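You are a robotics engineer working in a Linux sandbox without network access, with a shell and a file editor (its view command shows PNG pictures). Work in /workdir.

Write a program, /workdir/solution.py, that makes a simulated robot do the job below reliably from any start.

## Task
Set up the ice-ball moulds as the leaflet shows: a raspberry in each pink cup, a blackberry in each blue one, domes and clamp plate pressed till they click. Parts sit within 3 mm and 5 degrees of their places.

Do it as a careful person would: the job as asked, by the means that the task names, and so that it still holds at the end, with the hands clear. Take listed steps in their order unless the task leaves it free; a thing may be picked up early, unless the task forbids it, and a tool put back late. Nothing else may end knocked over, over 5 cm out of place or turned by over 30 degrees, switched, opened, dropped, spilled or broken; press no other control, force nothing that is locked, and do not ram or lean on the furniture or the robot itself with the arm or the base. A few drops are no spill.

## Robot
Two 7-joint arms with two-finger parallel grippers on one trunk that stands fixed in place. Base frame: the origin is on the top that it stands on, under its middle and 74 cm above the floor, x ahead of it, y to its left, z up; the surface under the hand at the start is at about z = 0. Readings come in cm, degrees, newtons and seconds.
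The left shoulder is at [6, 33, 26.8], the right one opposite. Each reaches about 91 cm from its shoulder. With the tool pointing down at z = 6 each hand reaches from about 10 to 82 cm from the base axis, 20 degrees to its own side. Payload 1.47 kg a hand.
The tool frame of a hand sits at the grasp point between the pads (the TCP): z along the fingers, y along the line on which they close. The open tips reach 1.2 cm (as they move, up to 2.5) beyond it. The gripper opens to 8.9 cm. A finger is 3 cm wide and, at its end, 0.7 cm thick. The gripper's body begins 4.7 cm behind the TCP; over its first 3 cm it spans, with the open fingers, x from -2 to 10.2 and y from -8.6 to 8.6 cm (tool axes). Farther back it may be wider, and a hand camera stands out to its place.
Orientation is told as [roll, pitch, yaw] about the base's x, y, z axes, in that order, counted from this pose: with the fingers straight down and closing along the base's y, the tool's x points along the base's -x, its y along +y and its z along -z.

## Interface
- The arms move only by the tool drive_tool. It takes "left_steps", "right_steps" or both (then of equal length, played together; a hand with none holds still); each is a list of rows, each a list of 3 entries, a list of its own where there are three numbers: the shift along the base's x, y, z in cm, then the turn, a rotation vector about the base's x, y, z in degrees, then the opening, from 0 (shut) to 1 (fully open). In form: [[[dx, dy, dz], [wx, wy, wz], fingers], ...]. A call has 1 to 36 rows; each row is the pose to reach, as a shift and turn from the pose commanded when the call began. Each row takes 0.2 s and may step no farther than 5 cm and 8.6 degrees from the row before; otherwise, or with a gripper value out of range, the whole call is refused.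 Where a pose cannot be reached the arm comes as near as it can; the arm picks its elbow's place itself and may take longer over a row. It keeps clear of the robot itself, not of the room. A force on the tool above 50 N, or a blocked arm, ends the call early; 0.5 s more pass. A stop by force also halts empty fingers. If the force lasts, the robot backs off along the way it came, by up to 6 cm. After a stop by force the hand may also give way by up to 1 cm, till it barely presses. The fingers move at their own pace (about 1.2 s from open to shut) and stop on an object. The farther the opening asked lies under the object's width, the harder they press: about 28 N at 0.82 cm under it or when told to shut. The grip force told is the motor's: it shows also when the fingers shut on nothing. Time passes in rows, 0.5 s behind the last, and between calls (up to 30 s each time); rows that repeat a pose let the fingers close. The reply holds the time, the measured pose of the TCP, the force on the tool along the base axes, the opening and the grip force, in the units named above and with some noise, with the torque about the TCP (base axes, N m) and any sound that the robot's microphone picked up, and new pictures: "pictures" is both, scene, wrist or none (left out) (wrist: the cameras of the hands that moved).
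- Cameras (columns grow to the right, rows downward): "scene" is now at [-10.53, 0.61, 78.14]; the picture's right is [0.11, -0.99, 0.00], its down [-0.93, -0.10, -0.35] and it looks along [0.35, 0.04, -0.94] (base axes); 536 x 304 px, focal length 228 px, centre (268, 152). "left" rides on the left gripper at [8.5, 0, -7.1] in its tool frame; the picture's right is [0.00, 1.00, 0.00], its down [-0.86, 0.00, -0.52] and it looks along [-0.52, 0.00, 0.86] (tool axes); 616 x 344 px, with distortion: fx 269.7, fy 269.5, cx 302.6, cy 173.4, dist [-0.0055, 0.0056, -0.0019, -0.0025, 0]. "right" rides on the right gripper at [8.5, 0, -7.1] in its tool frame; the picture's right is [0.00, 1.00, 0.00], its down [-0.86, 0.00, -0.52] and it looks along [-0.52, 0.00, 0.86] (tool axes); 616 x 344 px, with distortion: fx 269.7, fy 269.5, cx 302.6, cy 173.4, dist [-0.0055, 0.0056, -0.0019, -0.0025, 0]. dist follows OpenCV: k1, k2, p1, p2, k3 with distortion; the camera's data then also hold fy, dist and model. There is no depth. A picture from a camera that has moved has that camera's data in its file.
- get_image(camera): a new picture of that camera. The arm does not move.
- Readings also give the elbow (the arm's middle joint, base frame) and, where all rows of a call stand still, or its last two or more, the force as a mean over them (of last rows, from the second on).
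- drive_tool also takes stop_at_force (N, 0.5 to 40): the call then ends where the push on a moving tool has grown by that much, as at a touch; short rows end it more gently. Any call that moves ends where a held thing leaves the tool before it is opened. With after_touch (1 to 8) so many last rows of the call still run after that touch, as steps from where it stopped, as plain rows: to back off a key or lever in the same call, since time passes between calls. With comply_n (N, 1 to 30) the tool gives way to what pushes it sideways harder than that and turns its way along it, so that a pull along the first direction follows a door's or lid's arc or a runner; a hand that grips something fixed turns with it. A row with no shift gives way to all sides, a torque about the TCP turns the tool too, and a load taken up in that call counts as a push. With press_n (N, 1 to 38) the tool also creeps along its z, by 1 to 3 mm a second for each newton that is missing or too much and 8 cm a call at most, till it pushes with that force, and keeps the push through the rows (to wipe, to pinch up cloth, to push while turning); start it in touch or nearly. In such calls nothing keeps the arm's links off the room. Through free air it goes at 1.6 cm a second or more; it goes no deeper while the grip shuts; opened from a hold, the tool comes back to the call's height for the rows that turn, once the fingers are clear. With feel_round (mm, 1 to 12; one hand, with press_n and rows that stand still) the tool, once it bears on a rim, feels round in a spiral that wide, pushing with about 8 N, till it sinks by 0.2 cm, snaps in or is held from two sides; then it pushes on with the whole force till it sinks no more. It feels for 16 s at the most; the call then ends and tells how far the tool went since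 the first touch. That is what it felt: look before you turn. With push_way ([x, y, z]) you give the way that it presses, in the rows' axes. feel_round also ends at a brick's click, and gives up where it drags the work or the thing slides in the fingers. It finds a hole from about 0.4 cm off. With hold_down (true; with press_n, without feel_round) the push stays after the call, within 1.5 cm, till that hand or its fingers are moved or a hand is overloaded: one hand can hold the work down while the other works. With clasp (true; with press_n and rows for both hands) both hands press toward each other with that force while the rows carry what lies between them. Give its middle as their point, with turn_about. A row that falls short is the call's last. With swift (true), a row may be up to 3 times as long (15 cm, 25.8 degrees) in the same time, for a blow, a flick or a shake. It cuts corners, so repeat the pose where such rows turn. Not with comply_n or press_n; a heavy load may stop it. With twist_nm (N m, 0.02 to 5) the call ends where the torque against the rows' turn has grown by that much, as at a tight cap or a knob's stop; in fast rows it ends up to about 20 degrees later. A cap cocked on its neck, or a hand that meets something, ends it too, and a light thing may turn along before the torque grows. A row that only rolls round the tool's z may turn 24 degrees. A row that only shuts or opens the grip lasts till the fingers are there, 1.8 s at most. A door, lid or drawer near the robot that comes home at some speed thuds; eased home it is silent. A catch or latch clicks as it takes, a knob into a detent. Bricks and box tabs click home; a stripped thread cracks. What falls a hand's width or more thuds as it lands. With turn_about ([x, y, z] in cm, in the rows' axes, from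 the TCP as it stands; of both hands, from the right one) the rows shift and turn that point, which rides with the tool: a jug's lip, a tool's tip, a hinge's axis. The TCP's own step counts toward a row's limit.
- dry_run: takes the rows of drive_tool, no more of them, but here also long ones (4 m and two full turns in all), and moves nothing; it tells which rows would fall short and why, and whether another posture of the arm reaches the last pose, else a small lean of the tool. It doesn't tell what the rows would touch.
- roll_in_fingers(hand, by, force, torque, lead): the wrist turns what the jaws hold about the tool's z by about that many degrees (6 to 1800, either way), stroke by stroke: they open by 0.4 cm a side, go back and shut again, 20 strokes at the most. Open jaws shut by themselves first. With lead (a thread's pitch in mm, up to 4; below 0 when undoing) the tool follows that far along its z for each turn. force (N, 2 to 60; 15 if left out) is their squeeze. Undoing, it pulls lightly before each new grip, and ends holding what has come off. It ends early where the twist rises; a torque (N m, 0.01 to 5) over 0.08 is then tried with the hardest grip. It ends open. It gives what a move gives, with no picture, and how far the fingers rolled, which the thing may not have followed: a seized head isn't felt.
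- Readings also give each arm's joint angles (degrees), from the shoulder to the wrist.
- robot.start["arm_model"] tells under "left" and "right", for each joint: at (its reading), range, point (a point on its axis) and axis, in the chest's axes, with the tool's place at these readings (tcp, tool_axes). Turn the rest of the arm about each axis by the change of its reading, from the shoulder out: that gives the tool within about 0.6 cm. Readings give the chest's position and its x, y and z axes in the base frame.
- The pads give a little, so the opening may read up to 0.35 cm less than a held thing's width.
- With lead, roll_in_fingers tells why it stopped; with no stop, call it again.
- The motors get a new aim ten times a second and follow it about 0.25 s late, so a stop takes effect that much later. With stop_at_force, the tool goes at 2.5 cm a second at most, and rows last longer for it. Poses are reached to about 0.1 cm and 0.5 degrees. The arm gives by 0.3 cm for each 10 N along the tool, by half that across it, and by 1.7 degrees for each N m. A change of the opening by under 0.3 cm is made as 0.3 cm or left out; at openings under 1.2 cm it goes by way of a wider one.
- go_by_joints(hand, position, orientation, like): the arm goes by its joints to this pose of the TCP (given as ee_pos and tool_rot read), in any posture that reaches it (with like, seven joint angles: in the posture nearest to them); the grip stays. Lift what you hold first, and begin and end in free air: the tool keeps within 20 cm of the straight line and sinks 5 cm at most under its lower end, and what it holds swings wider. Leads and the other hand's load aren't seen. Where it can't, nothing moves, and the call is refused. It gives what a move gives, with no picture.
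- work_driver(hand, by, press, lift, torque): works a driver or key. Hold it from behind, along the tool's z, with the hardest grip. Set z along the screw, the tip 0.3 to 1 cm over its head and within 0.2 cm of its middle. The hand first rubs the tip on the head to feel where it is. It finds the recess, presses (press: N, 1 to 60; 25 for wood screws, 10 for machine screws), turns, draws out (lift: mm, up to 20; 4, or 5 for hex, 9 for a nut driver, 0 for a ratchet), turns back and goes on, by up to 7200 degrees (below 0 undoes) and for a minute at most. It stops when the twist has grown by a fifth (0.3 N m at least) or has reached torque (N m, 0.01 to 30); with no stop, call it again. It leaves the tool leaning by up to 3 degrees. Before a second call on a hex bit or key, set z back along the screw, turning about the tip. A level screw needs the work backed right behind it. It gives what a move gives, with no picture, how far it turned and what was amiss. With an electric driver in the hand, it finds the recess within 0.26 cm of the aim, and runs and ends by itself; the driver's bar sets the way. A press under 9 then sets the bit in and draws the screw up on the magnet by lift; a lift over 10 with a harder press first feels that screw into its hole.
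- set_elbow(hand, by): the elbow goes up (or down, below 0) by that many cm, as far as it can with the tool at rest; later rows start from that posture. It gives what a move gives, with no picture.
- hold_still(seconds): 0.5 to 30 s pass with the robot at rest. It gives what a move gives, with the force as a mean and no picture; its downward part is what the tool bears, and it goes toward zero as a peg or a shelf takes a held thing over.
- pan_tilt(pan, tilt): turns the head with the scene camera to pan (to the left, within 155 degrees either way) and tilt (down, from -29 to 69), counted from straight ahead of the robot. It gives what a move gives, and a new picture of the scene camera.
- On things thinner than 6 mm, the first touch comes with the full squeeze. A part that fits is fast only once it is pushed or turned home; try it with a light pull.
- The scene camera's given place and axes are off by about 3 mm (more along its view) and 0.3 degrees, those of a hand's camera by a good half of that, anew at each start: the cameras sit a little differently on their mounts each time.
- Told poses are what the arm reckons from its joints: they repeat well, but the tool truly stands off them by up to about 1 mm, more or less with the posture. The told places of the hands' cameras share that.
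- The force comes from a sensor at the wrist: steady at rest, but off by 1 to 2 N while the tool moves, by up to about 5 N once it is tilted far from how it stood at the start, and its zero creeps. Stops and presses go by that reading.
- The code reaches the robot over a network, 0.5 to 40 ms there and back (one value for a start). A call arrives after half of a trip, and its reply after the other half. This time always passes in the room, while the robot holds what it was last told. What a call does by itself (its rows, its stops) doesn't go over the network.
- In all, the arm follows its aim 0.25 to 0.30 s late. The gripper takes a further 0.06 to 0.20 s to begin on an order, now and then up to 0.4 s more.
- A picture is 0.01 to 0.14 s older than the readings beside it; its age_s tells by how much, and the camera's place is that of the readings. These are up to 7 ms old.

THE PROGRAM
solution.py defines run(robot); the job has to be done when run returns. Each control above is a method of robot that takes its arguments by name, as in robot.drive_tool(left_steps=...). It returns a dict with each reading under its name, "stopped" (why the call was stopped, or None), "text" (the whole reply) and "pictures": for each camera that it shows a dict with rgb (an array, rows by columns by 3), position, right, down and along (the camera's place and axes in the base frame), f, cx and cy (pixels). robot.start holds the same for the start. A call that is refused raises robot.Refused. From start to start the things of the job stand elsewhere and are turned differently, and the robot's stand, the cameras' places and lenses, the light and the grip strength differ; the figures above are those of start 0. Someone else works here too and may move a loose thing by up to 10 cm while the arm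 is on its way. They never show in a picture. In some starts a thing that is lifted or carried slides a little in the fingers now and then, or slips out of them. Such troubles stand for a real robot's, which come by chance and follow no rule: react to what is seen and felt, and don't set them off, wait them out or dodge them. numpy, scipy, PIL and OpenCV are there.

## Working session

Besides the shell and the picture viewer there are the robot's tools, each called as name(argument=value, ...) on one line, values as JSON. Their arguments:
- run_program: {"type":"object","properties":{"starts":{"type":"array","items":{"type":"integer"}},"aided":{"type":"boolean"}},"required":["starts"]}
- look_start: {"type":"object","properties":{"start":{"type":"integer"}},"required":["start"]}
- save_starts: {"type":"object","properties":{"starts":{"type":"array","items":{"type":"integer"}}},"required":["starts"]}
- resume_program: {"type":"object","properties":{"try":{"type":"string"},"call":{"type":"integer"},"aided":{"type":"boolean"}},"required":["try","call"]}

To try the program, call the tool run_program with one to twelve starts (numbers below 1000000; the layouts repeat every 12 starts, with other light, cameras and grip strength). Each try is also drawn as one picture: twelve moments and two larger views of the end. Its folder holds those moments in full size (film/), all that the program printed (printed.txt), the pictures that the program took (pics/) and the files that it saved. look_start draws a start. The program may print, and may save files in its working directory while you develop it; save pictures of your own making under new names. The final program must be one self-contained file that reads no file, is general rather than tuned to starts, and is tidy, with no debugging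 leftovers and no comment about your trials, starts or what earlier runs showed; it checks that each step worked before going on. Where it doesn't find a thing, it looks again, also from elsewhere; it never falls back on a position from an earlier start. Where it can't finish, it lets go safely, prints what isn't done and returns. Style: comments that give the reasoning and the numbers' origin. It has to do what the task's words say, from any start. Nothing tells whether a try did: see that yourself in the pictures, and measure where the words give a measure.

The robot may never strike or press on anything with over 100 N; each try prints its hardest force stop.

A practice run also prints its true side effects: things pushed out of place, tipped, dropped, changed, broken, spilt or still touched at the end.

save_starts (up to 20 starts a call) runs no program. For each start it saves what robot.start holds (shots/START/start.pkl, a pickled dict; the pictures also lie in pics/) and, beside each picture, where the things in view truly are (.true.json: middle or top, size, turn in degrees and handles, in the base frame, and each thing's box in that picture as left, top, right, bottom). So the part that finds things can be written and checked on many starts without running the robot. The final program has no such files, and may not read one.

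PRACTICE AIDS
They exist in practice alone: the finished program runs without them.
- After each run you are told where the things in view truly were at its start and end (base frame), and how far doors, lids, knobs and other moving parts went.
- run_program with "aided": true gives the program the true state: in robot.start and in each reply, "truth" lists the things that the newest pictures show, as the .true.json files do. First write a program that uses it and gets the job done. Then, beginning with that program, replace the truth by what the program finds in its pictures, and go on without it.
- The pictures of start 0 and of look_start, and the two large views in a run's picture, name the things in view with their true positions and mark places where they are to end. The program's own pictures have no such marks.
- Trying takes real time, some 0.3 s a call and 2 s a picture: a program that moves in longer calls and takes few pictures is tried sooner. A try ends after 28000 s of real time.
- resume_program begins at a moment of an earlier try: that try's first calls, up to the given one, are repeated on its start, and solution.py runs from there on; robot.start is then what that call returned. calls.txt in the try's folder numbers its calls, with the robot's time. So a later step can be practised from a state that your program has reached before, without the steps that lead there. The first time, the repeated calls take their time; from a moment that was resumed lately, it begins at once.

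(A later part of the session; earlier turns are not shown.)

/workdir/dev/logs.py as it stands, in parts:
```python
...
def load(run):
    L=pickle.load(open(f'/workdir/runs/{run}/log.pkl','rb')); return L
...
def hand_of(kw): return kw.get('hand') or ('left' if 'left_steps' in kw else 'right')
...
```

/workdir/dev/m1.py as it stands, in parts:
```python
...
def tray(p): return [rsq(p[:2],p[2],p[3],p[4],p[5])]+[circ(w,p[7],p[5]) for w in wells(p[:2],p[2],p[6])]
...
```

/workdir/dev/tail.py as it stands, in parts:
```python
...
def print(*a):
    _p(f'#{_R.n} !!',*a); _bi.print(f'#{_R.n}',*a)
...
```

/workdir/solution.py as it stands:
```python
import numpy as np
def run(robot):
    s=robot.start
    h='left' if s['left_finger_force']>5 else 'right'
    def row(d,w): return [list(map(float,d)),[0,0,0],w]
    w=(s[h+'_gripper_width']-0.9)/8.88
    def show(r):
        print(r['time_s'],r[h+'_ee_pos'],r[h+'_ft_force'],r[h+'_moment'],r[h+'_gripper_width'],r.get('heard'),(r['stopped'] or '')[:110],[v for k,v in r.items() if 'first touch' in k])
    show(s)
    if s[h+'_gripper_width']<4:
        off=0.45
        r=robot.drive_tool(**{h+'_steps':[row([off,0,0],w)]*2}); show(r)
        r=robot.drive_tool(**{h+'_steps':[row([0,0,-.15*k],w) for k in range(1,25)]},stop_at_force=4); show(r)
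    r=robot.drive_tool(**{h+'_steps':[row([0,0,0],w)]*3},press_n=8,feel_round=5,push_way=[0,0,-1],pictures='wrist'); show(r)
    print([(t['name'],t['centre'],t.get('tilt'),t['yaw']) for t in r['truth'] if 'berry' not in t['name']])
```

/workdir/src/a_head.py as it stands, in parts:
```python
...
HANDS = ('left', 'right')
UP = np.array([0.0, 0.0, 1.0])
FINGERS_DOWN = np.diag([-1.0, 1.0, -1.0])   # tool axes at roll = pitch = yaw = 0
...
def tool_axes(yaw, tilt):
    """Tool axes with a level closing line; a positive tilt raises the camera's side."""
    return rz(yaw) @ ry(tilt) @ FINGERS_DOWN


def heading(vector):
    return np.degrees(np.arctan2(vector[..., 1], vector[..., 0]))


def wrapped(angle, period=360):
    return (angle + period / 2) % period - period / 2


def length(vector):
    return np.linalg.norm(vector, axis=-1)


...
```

resume_program(try="024_start15", call=307, aided=true)

```text
start 15: the program ran to its end; ended at 534 s after 3 calls; force stops 0; side effects: im dome4 is still touched; picture: runs/029_start15/film.png
truly, at the start (base frame, cm): white mould tray middle [35.2, -18.2, 3.5], turned -47.0 degrees; pink mould cup middle [18.0, -10.7, 1.8], turned 40.0 degrees; large raspberry middle [5.8, 13.6, 1.6], turned -12.0 degrees; pink mould cup middle [10.6, -5.1, 1.8], turned -141.0 degrees; large raspberry middle [10.8, 12.5, 1.6], turned 38.0 degrees; blue mould cup middle [15.9, -26.4, 1.8], turned 48.0 degrees; blue mould cup middle [23.3, 3.1, 1.8], turned -129.0 degrees; large blackberry middle [6.9, 18.7, 1.6], turned 138.0 degrees; frosted dome middle [64.4, -30.9, 2.3], turned 125.0 degrees; frosted dome middle [28.4, -32.3, 2.3], turned -53.0 degrees; frosted dome middle [48.0, -31.6, 2.3], turned 158.0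 degrees; frosted dome middle [60.8, -49.3, 2.3], turned -49.0 degrees; teal clamp plate middle [45.5, -62.9, 1.7], turned -90.0 degrees; leaflet middle [60.9, -1.7, 13.3], turned -52.0 degrees
truly, at the end (base frame, cm): white mould tray middle [35.2, -18.1, 3.5], turned -48.0 degrees; pink mould cup middle [41.2, -18.3, 2.2], turned 98.0 degrees; large raspberry middle [41.2, -18.3, 2.3], turned -62.0 degrees; pink mould cup middle [29.1, -17.9, 2.2], turned 52.0 degrees; large raspberry middle [29.2, -17.5, 2.2], turned 53.0 degrees; blue mould cup middle [34.9, -24.2, 2.2], turned -60.0 degrees; large blackberry middle [34.8, -24.3, 2.3], turned 68.0 degrees; blue mould cup middle [35.6, -12.0, 2.2], turned -98.0 degrees; large blackberry middle [35.8, -12.1, 2.1], turned 173.0 degrees; frosted dome middle [28.4, -32.3, 2.3], turned -53.0 degrees; frosted dome middle [41.3, -18.3, 5.7], turned -175.0 degrees; frosted dome middle [35.6, -12.0, 5.7], turned 7.0 degrees; teal clamp plate middle [45.5, -62.9, 1.7], turned -90.0 degrees; leaflet middle [60.9, -1.7, 13.3], turned -52.0 degrees; square berry dish middle [8.9, 15.6, 0.5], turned -12.0 degrees
520.9 [35.54, -12.1, 10.41] [-0.1, -0.1, 0.0] [0.0, 0.01, 0.0] 2.19 None  []
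521.8 [35.96, -12.01, 10.39] [-0.2, 0.0, -0.1] [-0.02, -0.01, 0.0] 2.19 None  []
524.2 [36.04, -12.01, 9.34] [0.0, -0.2, 0.4] [-0.03, -0.01, 0.0] 2.19 None stopped in row 9 (right hand): the force on the tool changed by as much as was asked; the commanded pose now l []
534.3 [35.68, -12.03, 8.73] [-0.4, -0.2, 1.2] [0.0, 0.01, 0.0] 2.19 None stopped in row 3 (right hand): it sank and bears again, or is held from two sides; the commanded pose is now t [[-0.46, -0.06, -0.62]]
[('white mould tray', [35.2, -18.1, 3.5], 0, -48.0), ('pink mould cup', [41.2, -18.3, 2.2], 0, 98.0), ('pink mould cup', [29.1, -17.9, 2.2], 0, 52.0), ('blue mould cup', [34.9, -24.2, 2.2], 0, -60.0), ('blue mould cup', [35.6, -12.0, 2.2], 0, -98.0), ('frosted dome', [64.4, -30.9, 2.3], 0, 125.0), ('frosted dome', [28.4, -32.3, 2.3], 0, -53.0), ('frosted dome', [41.3, -18.3, 5.7], 0, -175.0), ('frosted dome', [35.6, -12.0, 5.7], 0, 7.0), ('teal clamp plate', [45.5, -62.9, 1.7], 0, -90.0), ('leaflet', [60.9, -1.7, 13.3], 0, -52.0)]
```

resume_program(try="024_start15", call=376, aided=true)

```text
start 15: the program ran to its end; ended at 662 s after 3 calls; force stops 0; side effects: im cover is still touched; picture: runs/030_start15/film.png
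truly, at the start (base frame, cm): white mould tray middle [35.2, -18.2, 3.5], turned -47.0 degrees; pink mould cup middle [18.0, -10.7, 1.8], turned 40.0 degrees; large raspberry middle [5.8, 13.6, 1.6], turned -12.0 degrees; pink mould cup middle [10.6, -5.1, 1.8], turned -141.0 degrees; large raspberry middle [10.8, 12.5, 1.6], turned 38.0 degrees; blue mould cup middle [15.9, -26.4, 1.8], turned 48.0 degrees; blue mould cup middle [23.3, 3.1, 1.8], turned -129.0 degrees; large blackberry middle [6.9, 18.7, 1.6], turned 138.0 degrees; frosted dome middle [64.4, -30.9, 2.3], turned 125.0 degrees; frosted dome middle [28.4, -32.3, 2.3], turned -53.0 degrees; frosted dome middle [48.0, -31.6, 2.3], turned 158.0 degrees; frosted dome middle [60.8, -49.3, 2.3], turned -49.0 degrees; teal clamp plate middle [45.5, -62.9, 1.7], turned -90.0 degrees; leaflet middle [60.9, -1.7, 13.3], turned -52.0 degrees
truly, at the end (base frame, cm): white mould tray middle [35.2, -18.1, 3.5], turned -48.0 degrees; pink mould cup middle [41.4, -18.4, 2.2], turned 99.0 degrees; pink mould cup middle [29.2, -17.8, 2.2], turned 52.0 degrees; blue mould cup middle [35.0, -24.2, 2.4], turned -60.0 degrees; blue mould cup middle [35.5, -11.9, 2.2], turned -101.0 degrees; large blackberry middle [35.6, -12.0, 2.1], turned 171.0 degrees; frosted dome middle [29.2, -17.8, 5.7], turned -130.0 degrees; frosted dome middle [35.3, -24.0, 5.8], turned -56.0 degrees; frosted dome middle [41.6, -18.4, 6.0], turned -170.0 degrees; frosted dome middle [35.5, -11.9, 5.6], turned 9.0 degrees; teal clamp plate middle [36.2, -17.8, 9.4], turned -50.0 degrees; leaflet middle [60.9, -1.7, 13.3], turned -52.0 degrees; square berry dish middle [8.9, 15.6, 0.5], turned -12.0 degrees
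642.5 [35.21, -18.17, 11.77] [-0.5, -0.1, -0.9] [0.01, -0.07, 0.0] 2.79 None  []
643.5 [35.62, -18.16, 11.84] [-0.3, -0.1, -0.8] [0.0, -0.03, 0.0] 2.79 None  []
645.2 [35.72, -18.15, 11.27] [-0.6, -0.1, 0.3] [-0.02, -0.03, 0.0] 2.79 None stopped in row 6 (right hand): the force on the tool changed by as much as was asked; the commanded pose now l []
662.2 [36.32, -17.92, 10.9] [-1.0, -3.5, 7.2] [0.21, 0.09, -0.02] 2.79 None  [[0.58, 0.21, -0.38]]
[('white mould tray', [35.2, -18.1, 3.5], 0, -48.0), ('pink mould cup', [41.4, -18.4, 2.2], 0, 99.0), ('pink mould cup', [29.2, -17.8, 2.2], 0, 52.0), ('blue mould cup', [35.0, -24.2, 2.4], 5, -60.0), ('blue mould cup', [35.5, -11.9, 2.2], 0, -101.0), ('frosted dome', [29.2, -17.8, 5.7], 0, -130.0), ('frosted dome', [35.3, -24.0, 5.8], 5, -56.0), ('frosted dome', [41.6, -18.4, 6.0], 18, -170.0), ('frosted dome', [35.5, -11.9, 5.6], 0, 9.0), ('teal clamp plate', [36.2, -17.8, 9.4], 3, -50.0), ('leaflet', [60.9, -1.7, 13.3], 0, -52.0)]
```

```bash
cd /workdir
cat > dev/ends.py <<'EOF'
import sys,pickle,glob,numpy as np
for run in sorted(glob.glob(f'/workdir/runs/{sys.argv[1]}_*')):
    L=pickle.load(open(run+'/log.pkl','rb')); out={}
    for n,(nm,kw,r) in enumerate(L):
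        if isinstance(r,str) or not r.get('pictures') or not r.get('truth'): continue
        T=r['truth']; tray=[t for t in T if 'tray' in t['name']]
        if not tray: continue
        tr=tray[0]; a=np.radians(tr['yaw']); R=np.array([[np.cos(a),-np.sin(a)],[np.sin(a),np.cos(a)]])
        for t in T:
            if 'berry' in t['name'] and 'dish' not in t['name'] and 1.9<t['centre'][2]<2.6:
                cups=[c for c in T if 'cup' in c['name'] and np.hypot(*(np.array(c['centre'])-t['centre'])[:2])<2]
                if cups:
                    w=tuple(np.sign(R.T@(np.array(t['centre'])-tr['centre'])[:2]))
                    out[w]=(t['name'][6],round(float(np.hypot(*(np.array(cups[0]['centre'])-t['centre'])[:2])),2),t['centre'][2])
    print(run[-7:],*out.values())
EOF
python3 dev/ends.py 024; python3 -c "
import json;d=json.load(open('shots/0/pics/000_scene.true.json'));print(d.keys());print([t for t in d['things'] if 'berry' in t['name'] or 'tray' in t['name']][:2]); print({k:v for k,v in d.items() if k!='things'})"
```

```text
start12 ('r', 0.1, 2.3) ('b', 0.1, 2.1) ('r', 0.1, 2.3) ('b', 0.0, 2.3)
start13 ('r', 0.1, 2.3) ('b', 0.0, 2.3) ('r', 0.45, 2.2) ('b', 0.3, 2.2)
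start14
start15 ('r', 0.0, 2.3) ('b', 0.1, 2.3) ('r', 0.0, 2.3) ('b', 0.14, 2.3)
start16 ('r', 0.3, 2.2) ('b', 0.0, 2.2) ('r', 0.0, 2.3) ('b', 0.1, 2.3)
start17 ('r', 0.14, 2.3) ('b', 0.22, 2.2) ('r', 0.0, 2.3) ('b', 0.1, 2.2)
start18 ('r', 0.1, 2.1) ('b', 0.1, 2.3) ('r', 0.42, 2.2) ('b', 0.32, 2.2)
start19 ('r', 0.14, 2.3) ('b', 0.1, 2.3) ('r', 0.1, 2.3) ('b', 0.0, 2.2)
start20 ('r', 0.1, 2.2) ('b', 0.14, 2.1) ('r', 0.32, 2.4) ('b', 0.0, 2.3)
start21 ('r', 0.0, 2.3) ('b', 0.28, 2.2) ('r', 0.32, 2.2) ('b', 0.0, 2.3)
start22 ('r', 0.1, 2.3) ('b', 0.0, 2.3) ('r', 0.22, 2.2) ('b', 0.32, 2.2)
start23 ('r', 0.1, 2.3) ('b', 0.14, 2.3) ('r', 0.1, 2.3) ('b', 0.1, 2.3)
dict_keys(['time_s', 'things'])
[{'name': 'white mould tray', 'centre': [19.7, 9.5, 3.5], 'size': [17.6, 17.6, 7.1], 'yaw': -84.0, 'tilt': 0, 'foot_top_z': [0.0, 7.1], 'box': [229, 123, 279, 170]}, {'name': 'large raspberry', 'centre': [24.2, 45.3, 1.6], 'size': [2.2, 2.2, 2.3], 'yaw': -18.0, 'tilt': 0, 'foot_top_z': [0.4, 2.7]}]
{'time_s': 0.0}
```

View /workdir/runs/024_start15/film.png

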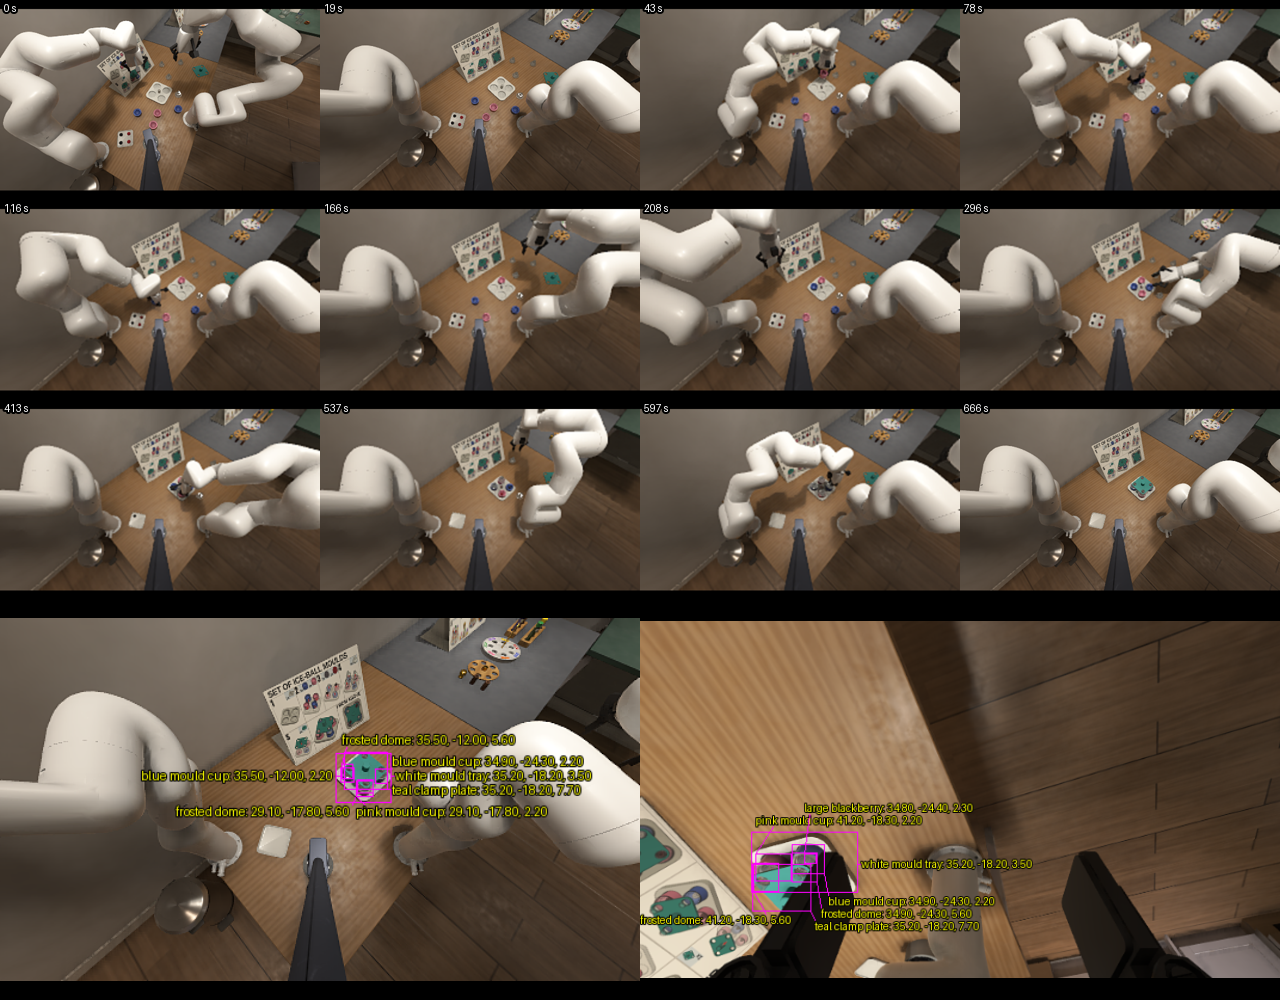

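View /workdir/start0/pics/000_scene.png

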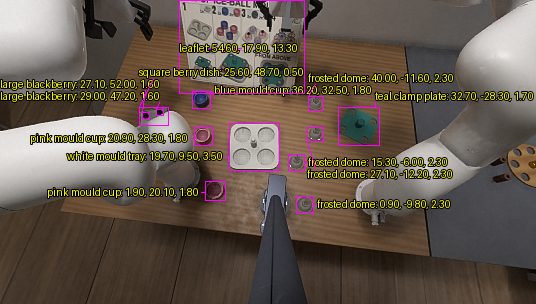

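```bash
cd /workdir && cat > dev/q2.py <<'EOF'
exec(open('dev/logs.py').read().split("if __name__=='__main__' and len")[0])
import glob,re
for run in sorted(glob.glob('runs/024_*')):
    L=load(run[5:]); D=open(run+'/detail.txt').read()
    for m in re.finditer(r'#(\d+) seated (\w+berry) True shown (\S+) colour (\S+)',D):
        n=int(m[1]); k=max(i for i in range(n) if not isinstance(L[i][2],str) and L[i][2].get('pictures'))
        h=hand_of(L[n][1]); 
        def near(r,P,name): 
            c=[t for t in r['truth'] if name in t['name'] and 'dish' not in t['name']]
            return min(c,key=lambda t:np.hypot(*(np.array(t['centre'])-P)[:2]))
        P=np.array(L[k][2][h+'_ee_pos']); b0=near(L[k][2],P,'berry'); b1=near(L[n][2],P,'berry'); c=near(L[n][2],P,'cup')
        A=Rotation.from_euler('xyz',L[k][2][h+'_tool_rot'],degrees=True).as_matrix()@FINGERS_DOWN
        F=np.array([np.cross(A[:,1],UP),A[:,1]])[:,:2]
        d=lambda b:np.round(F@(np.array(b['centre'])-c['centre'])[:2],1)
        print(run[-2:],m[2][:4],'tilt %3.0f'%np.degrees(np.arcsin(A[2,0])),'held',d(b0),b0['centre'][2],b0['tilt'],'-> end',d(b1),b1['centre'][2],b1['tilt'],'col',m[4])
EOF
python3 dev/q2.py
```

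```text
12 rasp tilt -15 held [-0.1 -0.1] 4.7 0 -> end [-0.1 -0.1] 2.3 0 col 0.98
12 blac tilt -15 held [-0.   0.1] 4.7 0 -> end [0.  0.1] 2.1 102 col 0.86
12 rasp tilt -15 held [-0.1 -0. ] 4.7 0 -> end [-0.1  0.1] 2.3 0 col 1.00
12 blac tilt -15 held [-0.1 -0.1] 4.7 0 -> end [0. 0.] 2.3 0 col 0.70
13 rasp tilt   0 held [0.  0.1] 4.6 0 -> end [ 0.1 -0. ] 2.3 0 col 1.00
13 blac tilt   0 held [-0.1 -0.1] 4.6 0 -> end [0. 0.] 2.3 0 col 0.81
13 rasp tilt -15 held [0.2 0.2] 4.7 0 -> end [ 0.  -0.2] 2.2 64 col 1.00
13 blac tilt -15 held [ 0.  -0.2] 4.7 0 -> end [0.  0.4] 2.2 64 col 0.80
15 rasp tilt   0 held [0. 0.] 4.7 0 -> end [0. 0.] 2.3 0 col 0.99
15 blac tilt -15 held [-0.1  0.1] 4.6 0 -> end [0.1 0.1] 2.3 0 col 0.93
15 rasp tilt   0 held [-0.2  0. ] 4.7 0 -> end [-0.1 -0.1] 2.3 0 col 1.00
15 blac tilt -15 held [-0.2 -0.1] 4.7 0 -> end [0. 0.] 2.3 0 col 0.88
16 rasp tilt -15 held [0. 0.] 4.7 0 -> end [ 0.1 -0.3] 2.2 64 col 0.98
16 blac tilt   0 held [0.2 0.1] 4.7 0 -> end [0. 0.] 2.2 64 col 0.78
16 rasp tilt -15 held [0. 0.] 4.6 0 -> end [-0.1 -0.1] 2.3 0 col 1.00
16 blac tilt -15 held [ 0.1 -0. ] 4.7 0 -> end [0. 0.] 2.3 0 col 0.91
17 rasp tilt   0 held [0. 0.] 4.7 0 -> end [0. 0.] 2.3 0 col 1.00
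17 blac tilt   0 held [0. 0.] 4.7 0 -> end [-0.1 -0.2] 2.2 84 col 0.74
17 rasp tilt  -0 held [0. 0.] 4.6 0 -> end [0. 0.] 2.3 0 col 0.99
17 blac tilt -15 held [0. 0.] 4.7 0 -> end [-0.   0.1] 2.2 64 col 0.81
18 rasp tilt   0 held [ 0.1 -0. ] 4.7 0 -> end [-0.1  0. ] 2.1 94 col 1.00
18 blac tilt  -0 held [0.  0.2] 4.7 0 -> end [0. 0.] 2.3 0 col 0.85
18 rasp tilt  -0 held [0.1 0.1] 4.6 0 -> end [0.  0.4] 2.2 81 col 0.99
18 blac tilt  -0 held [-0.1 -0. ] 4.7 0 -> end [0.1 0.6] 2.3 54 col 0.54
19 rasp tilt  -0 held [0.1 0. ] 4.6 0 -> end [0.1 0. ] 2.3 0 col 1.00
19 blac tilt   0 held [0. 0.] 4.7 0 -> end [-0.1 -0.1] 2.3 0 col 0.94
19 rasp tilt   0 held [-0.   0.2] 4.7 0 -> end [0. 0.] 2.3 0 col 1.00
19 blac tilt  -0 held [0.1 0.1] 4.7 0 -> end [-0.1  0.2] 2.2 66 col 0.94
20 rasp tilt  -0 held [ 0.1 -0.1] 4.7 0 -> end [-0.   0.1] 2.2 64 col 1.00
20 blac tilt   0 held [ 0.  -0.1] 4.7 0 -> end [0.2 0.1] 2.1 96 col 0.85
20 rasp tilt  -0 held [ 0.2 -0.1] 4.7 0 -> end [-0.   0.3] 2.4 25 col 0.98
20 blac tilt   0 held [-0.  -0.1] 4.6 0 -> end [-0.  -0.1] 2.3 0 col 0.83
21 rasp tilt -16 held [ 0.  -0.1] 4.7 0 -> end [-0.1  0.1] 2.3 0 col 0.99
21 blac tilt -15 held [-0.   0.1] 4.7 0 -> end [0.2 0.2] 2.2 84 col 0.98
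21 rasp tilt -15 held [-0.1  0. ] 4.6 0 -> end [-0.1  0.2] 2.2 64 col 1.00
21 blac tilt   0 held [0. 0.] 4.7 0 -> end [0. 0.] 2.3 0 col 0.90
22 rasp tilt  -0 held [-0.1 -0. ] 4.6 0 -> end [-0.1 -0. ] 2.3 0 col 1.00
22 blac tilt   0 held [0.1 0.1] 4.7 0 -> end [-0.1  0.1] 2.3 0 col 0.80
22 rasp tilt -15 held [0.3 0.1] 4.7 0 -> end [-0.1  0.3] 2.2 82 col 1.00
22 blac tilt   0 held [0.  0.1] 4.6 0 -> end [-0.4  0.2] 2.2 64 col 0.37
23 rasp tilt  -0 held [0. 0.] 4.6 0 -> end [ 0.1 -0. ] 2.3 0 col 1.00
23 blac tilt  -0 held [0.1 0.1] 4.7 0 -> end [0. 0.] 2.3 0 col 0.93
23 rasp tilt   0 held [0.1 0.1] 4.7 0 -> end [0.1 0.1] 2.3 0 col 0.98
23 blac tilt  -0 held [0.1 0.1] 4.7 0 -> end [-0.   0.1] 2.3 0 col 0.85
```

```bash
cd /workdir
grep -n "REFUSED\|===\|choose" runs/024_start19/detail.txt | head -12 | cut -c1-130
cat src/a_head.py > solution.py; cat >> solution.py <<'EOF'
def tip_reach(width): return np.sqrt(5.5 ** 2 - (width / 2 - 0.9) ** 2) - 3.0
def run(robot):
    r=robot.start
    h=min(HANDS,key=lambda h:r[h+'_ee_pos'][2])
    def pose(): return np.array(r[h+'_ee_pos']),Rotation.from_euler('xyz',r[h+'_tool_rot'],degrees=True).as_matrix()@FINGERS_DOWN
    def drive(P,A,w,step=2.5,rest=0,**o):
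        nonlocal r
        p,a=pose(); d=P-p; t=Rotation.from_matrix(A@a.T).as_rotvec(degrees=True); n=int(min(30,max(length(d)/step,length(t)/6)))+1
        r=robot.drive_tool(**{h+'_steps':[[(d*s).tolist(),(t*s).tolist(),w/8.88] for s in np.minimum(np.arange(1,n+1+rest)/n,1)]},**o); return r['stopped']
    P,A=pose(); drive(P,A,8.88,pictures='wrist')
    cup=min([t for t in r['truth'] if 'cup' in t['name']],key=lambda t:length((t['centre']-P)[:2])); C=np.r_[cup['centre'][:2],0]; print(cup)
    yaw=heading(A[:,1])-90
    for tilt in (0,30,45):
        A=tool_axes(yaw,tilt); side=np.sign(-A[2,0]) if tilt else 0
        for w,dy,dx in ((2.1,0,0),(2.45,0,0),(2.45,.15,0),(2.45,-.15,0),(2.45,0,.3),(2.45,0,-.3)):
            corner=side*1.5*A[:,0]+tip_reach(w)*A[:,2]; B=C+dy*A[:,1]+dx*np.cross(A[:,1],UP)-corner
            drive(B+(9 if w==2.1 else 4.4)*UP,A,w,rest=2); drive(B+4.4*UP,A,w)
            s=drive(B+1.6*UP,A,w,step=.12,stop_at_force=2.5,pictures='wrist' if dx==dy==0 else 'none')
            q=pose()[0]+corner-C
            print(tilt,w,dy,dx,'corner',np.round([q@np.cross(A[:,1],UP),q@A[:,1],q[2]],2),r[h+'_ft_force'],bool(s),r[h+'_gripper_width'])
            drive(B+4.4*UP,A,w)
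        drive(B+9*UP,A,w,pictures='wrist')
        print([t['centre'] for t in r['truth'] if 'cup' in t['name'] or 'tray' in t['name']])
EOF
```

```text
13:#24 t=44 === pink cup [4.3 4.3 0.4]
14:  #24 choose left [ 11.1 -11.1   0. ] score 0.89 cost 2.2 tilt -15 [ 74.  13.   2. 117.  12.  61.  40.] err [-0.09 -0.15  0.  ]
29:#45 t=84 === blue cup [-4.3  4.3  0.4]
30:  #45 choose left [49.5  8.9  0. ] score 0.89 cost 0.2 tilt 0 [ 29.  12.   0. 119.  -0.  48.  14.] err [0.17 0.15 0.  ]
46:#67 t=123 === pink cup [-4.3 -4.3  0.4]
47:  #67 choose right [18.7 36.3  0. ] score 0.93 cost 4.9 tilt -15 [ 51.  71.  64.  44. -44.  83. 104.] err [-0.11  0.2   0.  ]
62:#91 t=168 === blue cup [ 4.3 -4.3  0.4]
63:  #91 choose right [ 3.1 20.5  0. ] score 0.90 cost 3.0 tilt -15 [ 87.   8.   3. 129.  14.  31. 139.] err [-0.33  0.09  0.  ]
67:   #103 REFUSED go_by_joints it found no way there; nothing moved
78:#115 t=209 === raspberry [4.3 4.3 1.1]
79:  #115 choose right [24.2 18.9  0.4] score 0.81 cost 2.2 tilt 0 [ 71.  21.  -0. 106.   0.  53.  26.] err [ 0.18  0.01 -0.05]
89:#147 t=254 === blackberry [-4.3  4.3  1.1]
```

resume_program(try="024_start19", call=67, aided=true)

```text
start 19: the program ran to its end; ended at 238 s after 76 calls; force stops 0; side effects: none; picture: runs/031_start19/film.png
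truly, at the start (base frame, cm): white mould tray middle [29.0, -7.6, 3.5], turned 79.0 degrees; pink mould cup middle [18.8, 36.1, 1.8], turned -120.0 degrees; large raspberry middle [24.0, 24.1, 1.6], turned -90.0 degrees; pink mould cup middle [11.2, -11.0, 1.8], turned -77.0 degrees; large raspberry middle [24.0, 18.9, 1.6], turned -40.0 degrees; blue mould cup middle [49.3, 8.8, 1.8], turned -68.0 degrees; large blackberry middle [29.2, 18.9, 1.6], turned 10.0 degrees; blue mould cup middle [3.4, 20.4, 1.8], turned -121.0 degrees; large blackberry middle [29.2, 24.1, 1.6], turned 60.0 degrees; frosted dome middle [25.7, -24.6, 2.3], turned 120.0 degrees; frosted dome middle [35.6, -23.8, 2.3], turned 171.0 degrees; frosted dome middle [36.2, -51.8, 2.3], turned -36.0 degrees; leaflet middle [59.1, -24.1, 13.3], turned -69.0 degrees; square berry dish middle [26.6, 21.5, 0.5], turned -90.0 degrees
truly, at the end (base frame, cm): white mould tray middle [29.0, -7.6, 3.5], turned 79.0 degrees; pink mould cup middle [18.8, 36.1, 1.8], turned -120.0 degrees; large raspberry middle [24.0, 24.1, 1.6], turned -90.0 degrees; pink mould cup middle [32.4, -12.8, 2.2], turned -103.0 degrees; large raspberry middle [24.0, 18.9, 1.6], turned -40.0 degrees; blue mould cup middle [34.0, -4.3, 2.2], turned -81.0 degrees; large blackberry middle [29.2, 18.9, 1.6], turned 10.0 degrees; blue mould cup middle [3.4, 20.4, 1.8], turned -121.0 degrees; large blackberry middle [29.2, 24.1, 1.6], turned 60.0 degrees; frosted dome middle [25.7, -24.6, 2.3], turned 120.0 degrees; frosted dome middle [15.9, -39.5, 2.3], turned 133.0 degrees; frosted dome middle [35.6, -23.8, 2.3], turned 171.0 degrees; frosted dome middle [36.2, -51.8, 2.3], turned -36.0 degrees; teal clamp plate middle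 [17.5, -56.3, 1.7], turned 130.0 degrees; square berry dish middle [26.6, 21.5, 0.5], turned -90.0 degrees; leaflet middle [59.1, -24.1, 13.3], turned -69.0 degrees
{'name': 'blue mould cup', 'centre': [34.1, -4.4, 2.2], 'size': [5.8, 5.8, 3.6], 'yaw': -79.0, 'tilt': 0, 'foot_top_z': [0.4, 4.0]}
0 2.1 0 0 corner [-0.04  0.04  3.35] [0.1, -0.1, 0.1] True 2.08
0 2.45 0 0 corner [-0.01 -0.03  3.34] [0.1, -0.4, 0.2] True 2.48
0 2.45 0.15 0 corner [-0.01  0.17  3.34] [0.4, 0.1, 0.3] True 2.48
0 2.45 -0.15 0 corner [ 0.02 -0.15  3.33] [0.0, -0.2, 0.1] True 2.48
0 2.45 0 0.3 corner [ 0.33 -0.03  3.33] [0.5, 0.1, 0.1] True 2.48
0 2.45 0 -0.3 corner [-0.34  0.04  4.04] [0.0, -0.1, 0.5] True 2.48
[[29.0, -7.6, 3.5], [18.8, 36.1, 1.8], [32.4, -12.8, 2.2], [33.9, -4.2, 2.2], [3.4, 20.4, 1.8]]
30 2.1 0 0 corner [0.01 0.03 2.9 ] [0.0, 0.1, 0.9] True 2.08
30 2.45 0 0 corner [-0.03  0.01  2.97] [0.0, 0.1, 1.0] True 2.48
30 2.45 0.15 0 corner [0.04 0.17 3.  ] [0.0, -0.1, 0.5] True 2.48
30 2.45 -0.15 0 corner [ 0.02 -0.05  2.94] [-0.6, -0.3, 0.8] True 2.48
30 2.45 0 0.3 corner [ 0.3  -0.02  2.77] [-0.2, 0.2, 0.7] True 2.48
30 2.45 0 -0.3 corner [-0.32  0.03  3.13] [-0.4, 0.1, 1.0] True 2.48
[[29.0, -7.6, 3.5], [18.8, 36.1, 1.8], [32.4, -12.8, 2.2], [34.0, -4.3, 2.2], [3.4, 20.4, 1.8]]
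45 2.1 0 0 corner [0.02 0.05 2.26] [0.1, -0.5, 0.0] True 2.08
45 2.45 0 0 corner [-0.04 -0.01  2.65] [-0.1, -0.2, 0.6] True 2.48
45 2.45 0.15 0 corner [-0.02  0.15  2.72] [0.3, 0.2, 0.7] True 2.48
45 2.45 -0.15 0 corner [ 0.04 -0.13  2.69] [-0.4, -0.4, 0.8] True 2.48
45 2.45 0 0.3 corner [0.29 0.05 2.7 ] [0.0, -0.2, 0.1] True 2.48
45 2.45 0 -0.3 corner [-0.31 -0.01  2.67] [0.1, -0.3, 0.3] True 2.48
[[29.0, -7.6, 3.5], [18.8, 36.1, 1.8], [32.4, -12.8, 2.2], [34.0, -4.3, 2.2], [3.4, 20.4, 1.8]]
```

```bash
cd /workdir
cat src/a_head.py > dev/x_head.py; cat >> dev/x_head.py <<'EOF'
def tip_reach(width): return np.sqrt(5.5 ** 2 - (width / 2 - 0.9) ** 2) - 3.0
class X:
    def __init__(s,robot):
        s.robot=robot; s.r=robot.start; s.h=min(HANDS,key=lambda h:s.r[h+'_ee_pos'][2])
    def pose(s): return np.array(s.r[s.h+'_ee_pos']),Rotation.from_euler('xyz',s.r[s.h+'_tool_rot'],degrees=True).as_matrix()@FINGERS_DOWN
    def drive(s,P,A,w,step=2.5,rest=0,**o):
        p,a=s.pose(); d=np.zeros(3) if P is None else P-p; t=np.zeros(3) if A is None else Rotation.from_matrix(A@a.T).as_rotvec(degrees=True); n=int(min(30,max(length(d)/step,length(t)/6)))+1
        s.r=s.robot.drive_tool(**{s.h+'_steps':[[(d*k).tolist(),(t*k).tolist(),w/8.88] for k in np.minimum(np.arange(1,n+1+rest)/n,1)]},**o); return s.r['stopped']
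    def near(s,name,P):
        return min([t for t in s.r['truth'] if name in t['name'] and 'dish' not in t['name']],key=lambda t:length((t['centre']-P)[:2]))
    def close(s):
        for w in np.arange(2.21,1.8,-.05):
            s.drive(None,None,2.7,rest=1); s.drive(None,None,w,rest=3); f=[s.r[s.h+'_finger_force']]
            if .35<f[0]<=1.2:
                for _ in range(3): s.drive(None,None,w); f.append(s.r[s.h+'_finger_force'])
            if f[0]>1.2 or f[0]>.35 and np.mean(f)>.7: return w,np.mean(f)
        return w,0
EOF
cat dev/x_head.py > solution.py; cat >> solution.py <<'EOF'
def run(robot):
    x=X(robot); P,A=x.pose(); x.drive(None,None,3.7,pictures='wrist'); A=tool_axes(heading(A[:,1])-90,0)
    F=np.array([np.cross(A[:,1],UP),A[:,1]]); R=tip_reach(2.16)
    b=x.near('berry',P); home=np.array([21.5,12.0,0]); print(b)
    for k in range(20):
        c=np.array(b['centre']); G=c+(R-.5)*UP
        x.drive(G+4*UP,A,3.7); x.drive(G,A,3.7,step=1,rest=1); w,f=x.close()
        x.drive(G+4*UP,A,w); T=home+(1.15+2.4+R-.5)*UP; x.drive(T+2*UP,A,w); x.drive(T,A,w,rest=2,pictures='wrist')
        b0=x.near('berry',T); gap=(.35,.85,3.0)[k%3]
        x.drive(None,None,w+gap,rest=3,pictures='wrist'); b=x.near('berry',T)
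        print(k,f'w {w:.2f} f {f:.1f} gap {gap} yaw {wrapped(b0["yaw"]-heading(A[:,1]),45):.0f}','z',b0['centre'][2],'tilt',b0['tilt'],'->',b['tilt'],'moved',np.round(F@(np.array(b['centre'])-b0['centre']),1))
EOF
python3 dev/logs.py 024_start19 show 116 123 | cut -c1-150
```

```text
116 drive r t211.5 rows 1 d[0. 0. 0.] ask 3.70 {} -> [23.82, -10.95, 12.97] F [-0.3, 0.6, 0.5] w 3.67 0.1  
117 go_by r t213.2  {} -> [35.52, 4.33, 18.13] F [-0.6, 0.1, -0.1] w 3.67 0.0  
118 go_by r t214.5  {} -> [35.95, 10.88, 20.3] F [-0.7, 0.0, -0.3] w 3.67 0.1  
119 go_by r t215.3  {} -> [35.47, 13.6, 21.06] F [-0.8, -0.1, -0.4] w 3.67 0.1  
120 go_by r t216.2  {} -> [34.95, 15.9, 21.7] F [-0.7, 0.0, -0.6] w 3.67 0.0  
121 go_by r t218.9  {} -> [24.26, 18.92, 12.8] F [-0.2, 0.3, -0.1] w 3.67 0.0  
122 drive r t219.6 rows 1 d[0. 0. 0.] ask 3.70 {'pictures': 'wrist'} -> [24.17, 18.92, 12.86] F [-0.4, 0.4, 0.1] w 3.67 0.0  
123 drive r t220.6 rows 1 d[-0.27 -0.01 -0.01] ask 3.70 {} -> [23.96, 18.94, 12.86] F [-0.2, 0.2, 0.0] w 3.67 0.1  
```

resume_program(try="024_start19", call=121, aided=true)

```text
start 19: the program crashed; ended at 346 s after 99 calls; force stops 0; side effects: none; picture: runs/032_start19/film.png
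truly, at the start (base frame, cm): white mould tray middle [29.0, -7.6, 3.5], turned 79.0 degrees; pink mould cup middle [18.8, 36.1, 1.8], turned -120.0 degrees; large raspberry middle [24.0, 24.1, 1.6], turned -90.0 degrees; pink mould cup middle [11.2, -11.0, 1.8], turned -77.0 degrees; large raspberry middle [24.0, 18.9, 1.6], turned -40.0 degrees; blue mould cup middle [49.3, 8.8, 1.8], turned -68.0 degrees; large blackberry middle [29.2, 18.9, 1.6], turned 10.0 degrees; blue mould cup middle [3.4, 20.4, 1.8], turned -121.0 degrees; large blackberry middle [29.2, 24.1, 1.6], turned 60.0 degrees; frosted dome middle [25.7, -24.6, 2.3], turned 120.0 degrees; frosted dome middle [35.6, -23.8, 2.3], turned 171.0 degrees; frosted dome middle [36.2, -51.8, 2.3], turned -36.0 degrees; leaflet middle [59.1, -24.1, 13.3], turned -69.0 degrees; square berry dish middle [26.6, 21.5, 0.5], turned -90.0 degrees
truly, at the end (base frame, cm): 
{'name': 'large raspberry', 'centre': [24.0, 18.9, 1.6], 'size': [2.2, 2.2, 2.3], 'yaw': -40.0, 'tilt': 0, 'foot_top_z': [0.4, 2.7]}
0 w 2.11 f 1.8 gap 0.35 yaw 5 z 3.5 tilt 0 -> 94 moved [-0.8  1.8]
1 w 2.21 f 5.0 gap 0.85 yaw -8 z 3.6 tilt 93 -> 119 moved [5.  1.8]
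2 w 2.21 f 5.6 gap 3.0 yaw -2 z 3.6 tilt 119 -> 0 moved [-10.5   0.4]
3 w 2.11 f 1.0 gap 0.35 yaw 10 z 3.4 tilt 0 -> 94 moved [-1.3  1.5]
4 w 2.06 f 2.1 gap 0.85 yaw -15 z 3.5 tilt 94 -> 64 moved [-5.5  8.6]
5 w 2.21 f 4.4 gap 3.0 yaw 22 z 3.6 tilt 64 -> 94 moved [-2.1 -1.9]
6 w 2.21 f 3.6 gap 0.35 yaw -5 z 3.2 tilt 93 -> 180 moved [0.  1.8]
Traceback (most recent call last):
  File "solution.py", line 116, in run
    x.drive(None,None,w+gap,rest=3,pictures='wrist'); b=x.near('berry',T)
                                                        ~~~~~~^^^^^^^^^^^
  File "solution.py", line 99, in near
    return min([t for t in s.r['truth'] if name in t['name'] and 'dish' not in t['name']],key=lambda t:length((t['centre']-P)[:2]))
ValueError: min() iterable argument is empty
```

```bash
cd /workdir && cat dev/x_head.py > solution.py; cat >> solution.py <<'EOF'
def run(robot):
    x=X(robot); P,A=x.pose(); x.drive(None,None,3.7,pictures='wrist'); A=tool_axes(heading(A[:,1])-90,0)
    F=np.array([np.cross(A[:,1],UP),A[:,1]]); R=tip_reach(2.16)
    todo=[t for t in x.r['truth'] if 'berry' in t['name'] and 'dish' not in t['name']]; homes=[np.array([xx,10.,0]) for xx in(20,26,32,38)]
    plan=[(h,gap,tips) for h in (.3,.6,.9,1.2,1.5) for gap,tips in((.35,.5),(.85,.5),(.35,.3),(3,.5))]
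    b=todo.pop(); home=homes.pop()
    for k,(h,gap,tips) in enumerate(plan):
        c=np.array(b['centre']); G=c+(R-tips)*UP
        x.drive(np.r_[G[:2],9],A,3.7); x.drive(G,A,3.7,step=1,rest=1); w,f=x.close()
        x.drive(G+4*UP,A,w); T=home+(1.15+h+R-tips)*UP; x.drive(np.r_[T[:2],8],A,w); x.drive(T,A,w,rest=2,pictures='wrist')
        b0=x.near('berry',T)
        x.drive(None,None,w+gap,rest=3); x.drive(None,None,5,rest=1); x.drive(np.r_[T[:2],10],A,5,pictures='wrist'); b=x.near('berry',T)
        print(h,gap,tips,f'w {w:.2f} f {f:.1f} yaw {wrapped(b0["yaw"]-heading(A[:,1]),45):.0f}','z',b0['centre'][2],'tilt',b0['tilt'],'->',b['tilt'],'moved',np.round(F@(np.array(b['centre'])-b0['centre']),1))
        if b['tilt']>5:
            if not todo: return
            b=todo.pop(); home=homes.pop()
EOF
```

```text
(no output)
```

resume_program(try="024_start19", call=121, aided=true)

```text
start 19: the program ran to its end; ended at 684 s after 366 calls; force stops 0; side effects: none; picture: runs/033_start19/film.png
truly, at the start (base frame, cm): white mould tray middle [29.0, -7.6, 3.5], turned 79.0 degrees; pink mould cup middle [18.8, 36.1, 1.8], turned -120.0 degrees; large raspberry middle [24.0, 24.1, 1.6], turned -90.0 degrees; pink mould cup middle [11.2, -11.0, 1.8], turned -77.0 degrees; large raspberry middle [24.0, 18.9, 1.6], turned -40.0 degrees; blue mould cup middle [49.3, 8.8, 1.8], turned -68.0 degrees; large blackberry middle [29.2, 18.9, 1.6], turned 10.0 degrees; blue mould cup middle [3.4, 20.4, 1.8], turned -121.0 degrees; large blackberry middle [29.2, 24.1, 1.6], turned 60.0 degrees; frosted dome middle [25.7, -24.6, 2.3], turned 120.0 degrees; frosted dome middle [35.6, -23.8, 2.3], turned 171.0 degrees; frosted dome middle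 [36.2, -51.8, 2.3], turned -36.0 degrees; leaflet middle [59.1, -24.1, 13.3], turned -69.0 degrees; square berry dish middle [26.6, 21.5, 0.5], turned -90.0 degrees
truly, at the end (base frame, cm): white mould tray middle [29.0, -7.6, 3.5], turned 79.0 degrees; pink mould cup middle [25.6, -2.6, 2.2], turned 18.0 degrees; large raspberry middle [24.0, 24.1, 1.6], turned -90.0 degrees; pink mould cup middle [32.4, -12.7, 2.2], turned -103.0 degrees; large raspberry middle [24.0, 18.9, 1.6], turned -40.0 degrees; blue mould cup middle [34.1, -4.4, 2.2], turned -79.0 degrees; large blackberry middle [29.2, 18.9, 1.6], turned 10.0 degrees; blue mould cup middle [23.9, -11.0, 2.2], turned 138.0 degrees; large blackberry middle [36.4, 10.8, 1.0], turned 50.0 degrees; frosted dome middle [25.7, -24.6, 2.3], turned 120.0 degrees; frosted dome middle [35.6, -23.8, 2.3], turned 171.0 degrees; frosted dome middle [36.2, -51.8, 2.3], turned -36.0 degrees; teal clamp plate middle [17.5, -56.3, 1.7], turned 130.0 degrees; square berry dish middle [26.6, 21.5, 0.5], turned -90.0 degrees; leaflet middle [59.1, -24.1, 13.3], turned -69.0 degrees
0.3 0.35 0.5 w 2.11 f 0.8 yaw 17 z 1.4 tilt 0 -> 0 moved [0. 0.]
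0.3 0.85 0.5 w 2.01 f 1.2 yaw 18 z 1.5 tilt 0 -> 0 moved [-0.  -0.1]
0.3 0.35 0.3 w 2.01 f 0.8 yaw 21 z 1.3 tilt 0 -> 0 moved [0. 0.]
0.3 3 0.5 w 2.01 f 0.9 yaw 22 z 1.4 tilt 1 -> 0 moved [-0.1  0. ]
0.6 0.35 0.5 w 1.96 f 1.4 yaw 22 z 1.7 tilt 0 -> 0 moved [0. 0.]
0.6 0.85 0.5 w 2.01 f 1.3 yaw 19 z 1.8 tilt 0 -> 0 moved [0.1 0.1]
0.6 0.35 0.3 w 1.96 f 1.1 yaw 22 z 1.8 tilt 0 -> 0 moved [0. 0.]
0.6 3 0.5 w 2.01 f 1.1 yaw -22 z 1.8 tilt 0 -> 0 moved [ 0.1 -0.2]
0.9 0.35 0.5 w 2.06 f 0.9 yaw -21 z 2.1 tilt 0 -> 0 moved [ 0.5 -0.1]
0.9 0.85 0.5 w 2.11 f 1.5 yaw -1 z 2.1 tilt 0 -> 0 moved [0.  0.4]
0.9 0.35 0.3 w 2.11 f 1.3 yaw 2 z 1.9 tilt 0 -> 0 moved [-0.1 -0.1]
0.9 3 0.5 w 2.16 f 1.1 yaw 1 z 2.0 tilt 0 -> 0 moved [0.1 0.1]
1.2 0.35 0.5 w 2.16 f 0.7 yaw 1 z 2.3 tilt 0 -> 0 moved [ 0.1 -0.1]
1.2 0.85 0.5 w 2.11 f 1.4 yaw 1 z 2.3 tilt 0 -> 0 moved [-0.1  0. ]
1.2 0.35 0.3 w 2.06 f 1.1 yaw 1 z 2.2 tilt 0 -> 0 moved [0.1 0.4]
1.2 3 0.5 w 2.16 f 1.2 yaw 2 z 2.3 tilt 0 -> 0 moved [-0.1  0.2]
1.5 0.35 0.5 w 2.16 f 0.8 yaw 3 z 2.7 tilt 0 -> 0 moved [0.4 0.5]
1.5 0.85 0.5 w 2.11 f 1.8 yaw 3 z 2.6 tilt 0 -> 0 moved [0. 0.]
1.5 0.35 0.3 w 2.06 f 1.7 yaw 3 z 2.6 tilt 0 -> 0 moved [-0.1  0.1]
1.5 3 0.5 w 2.16 f 1.1 yaw 3 z 2.6 tilt 0 -> 94 moved [ 0.5 -1.8]
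```

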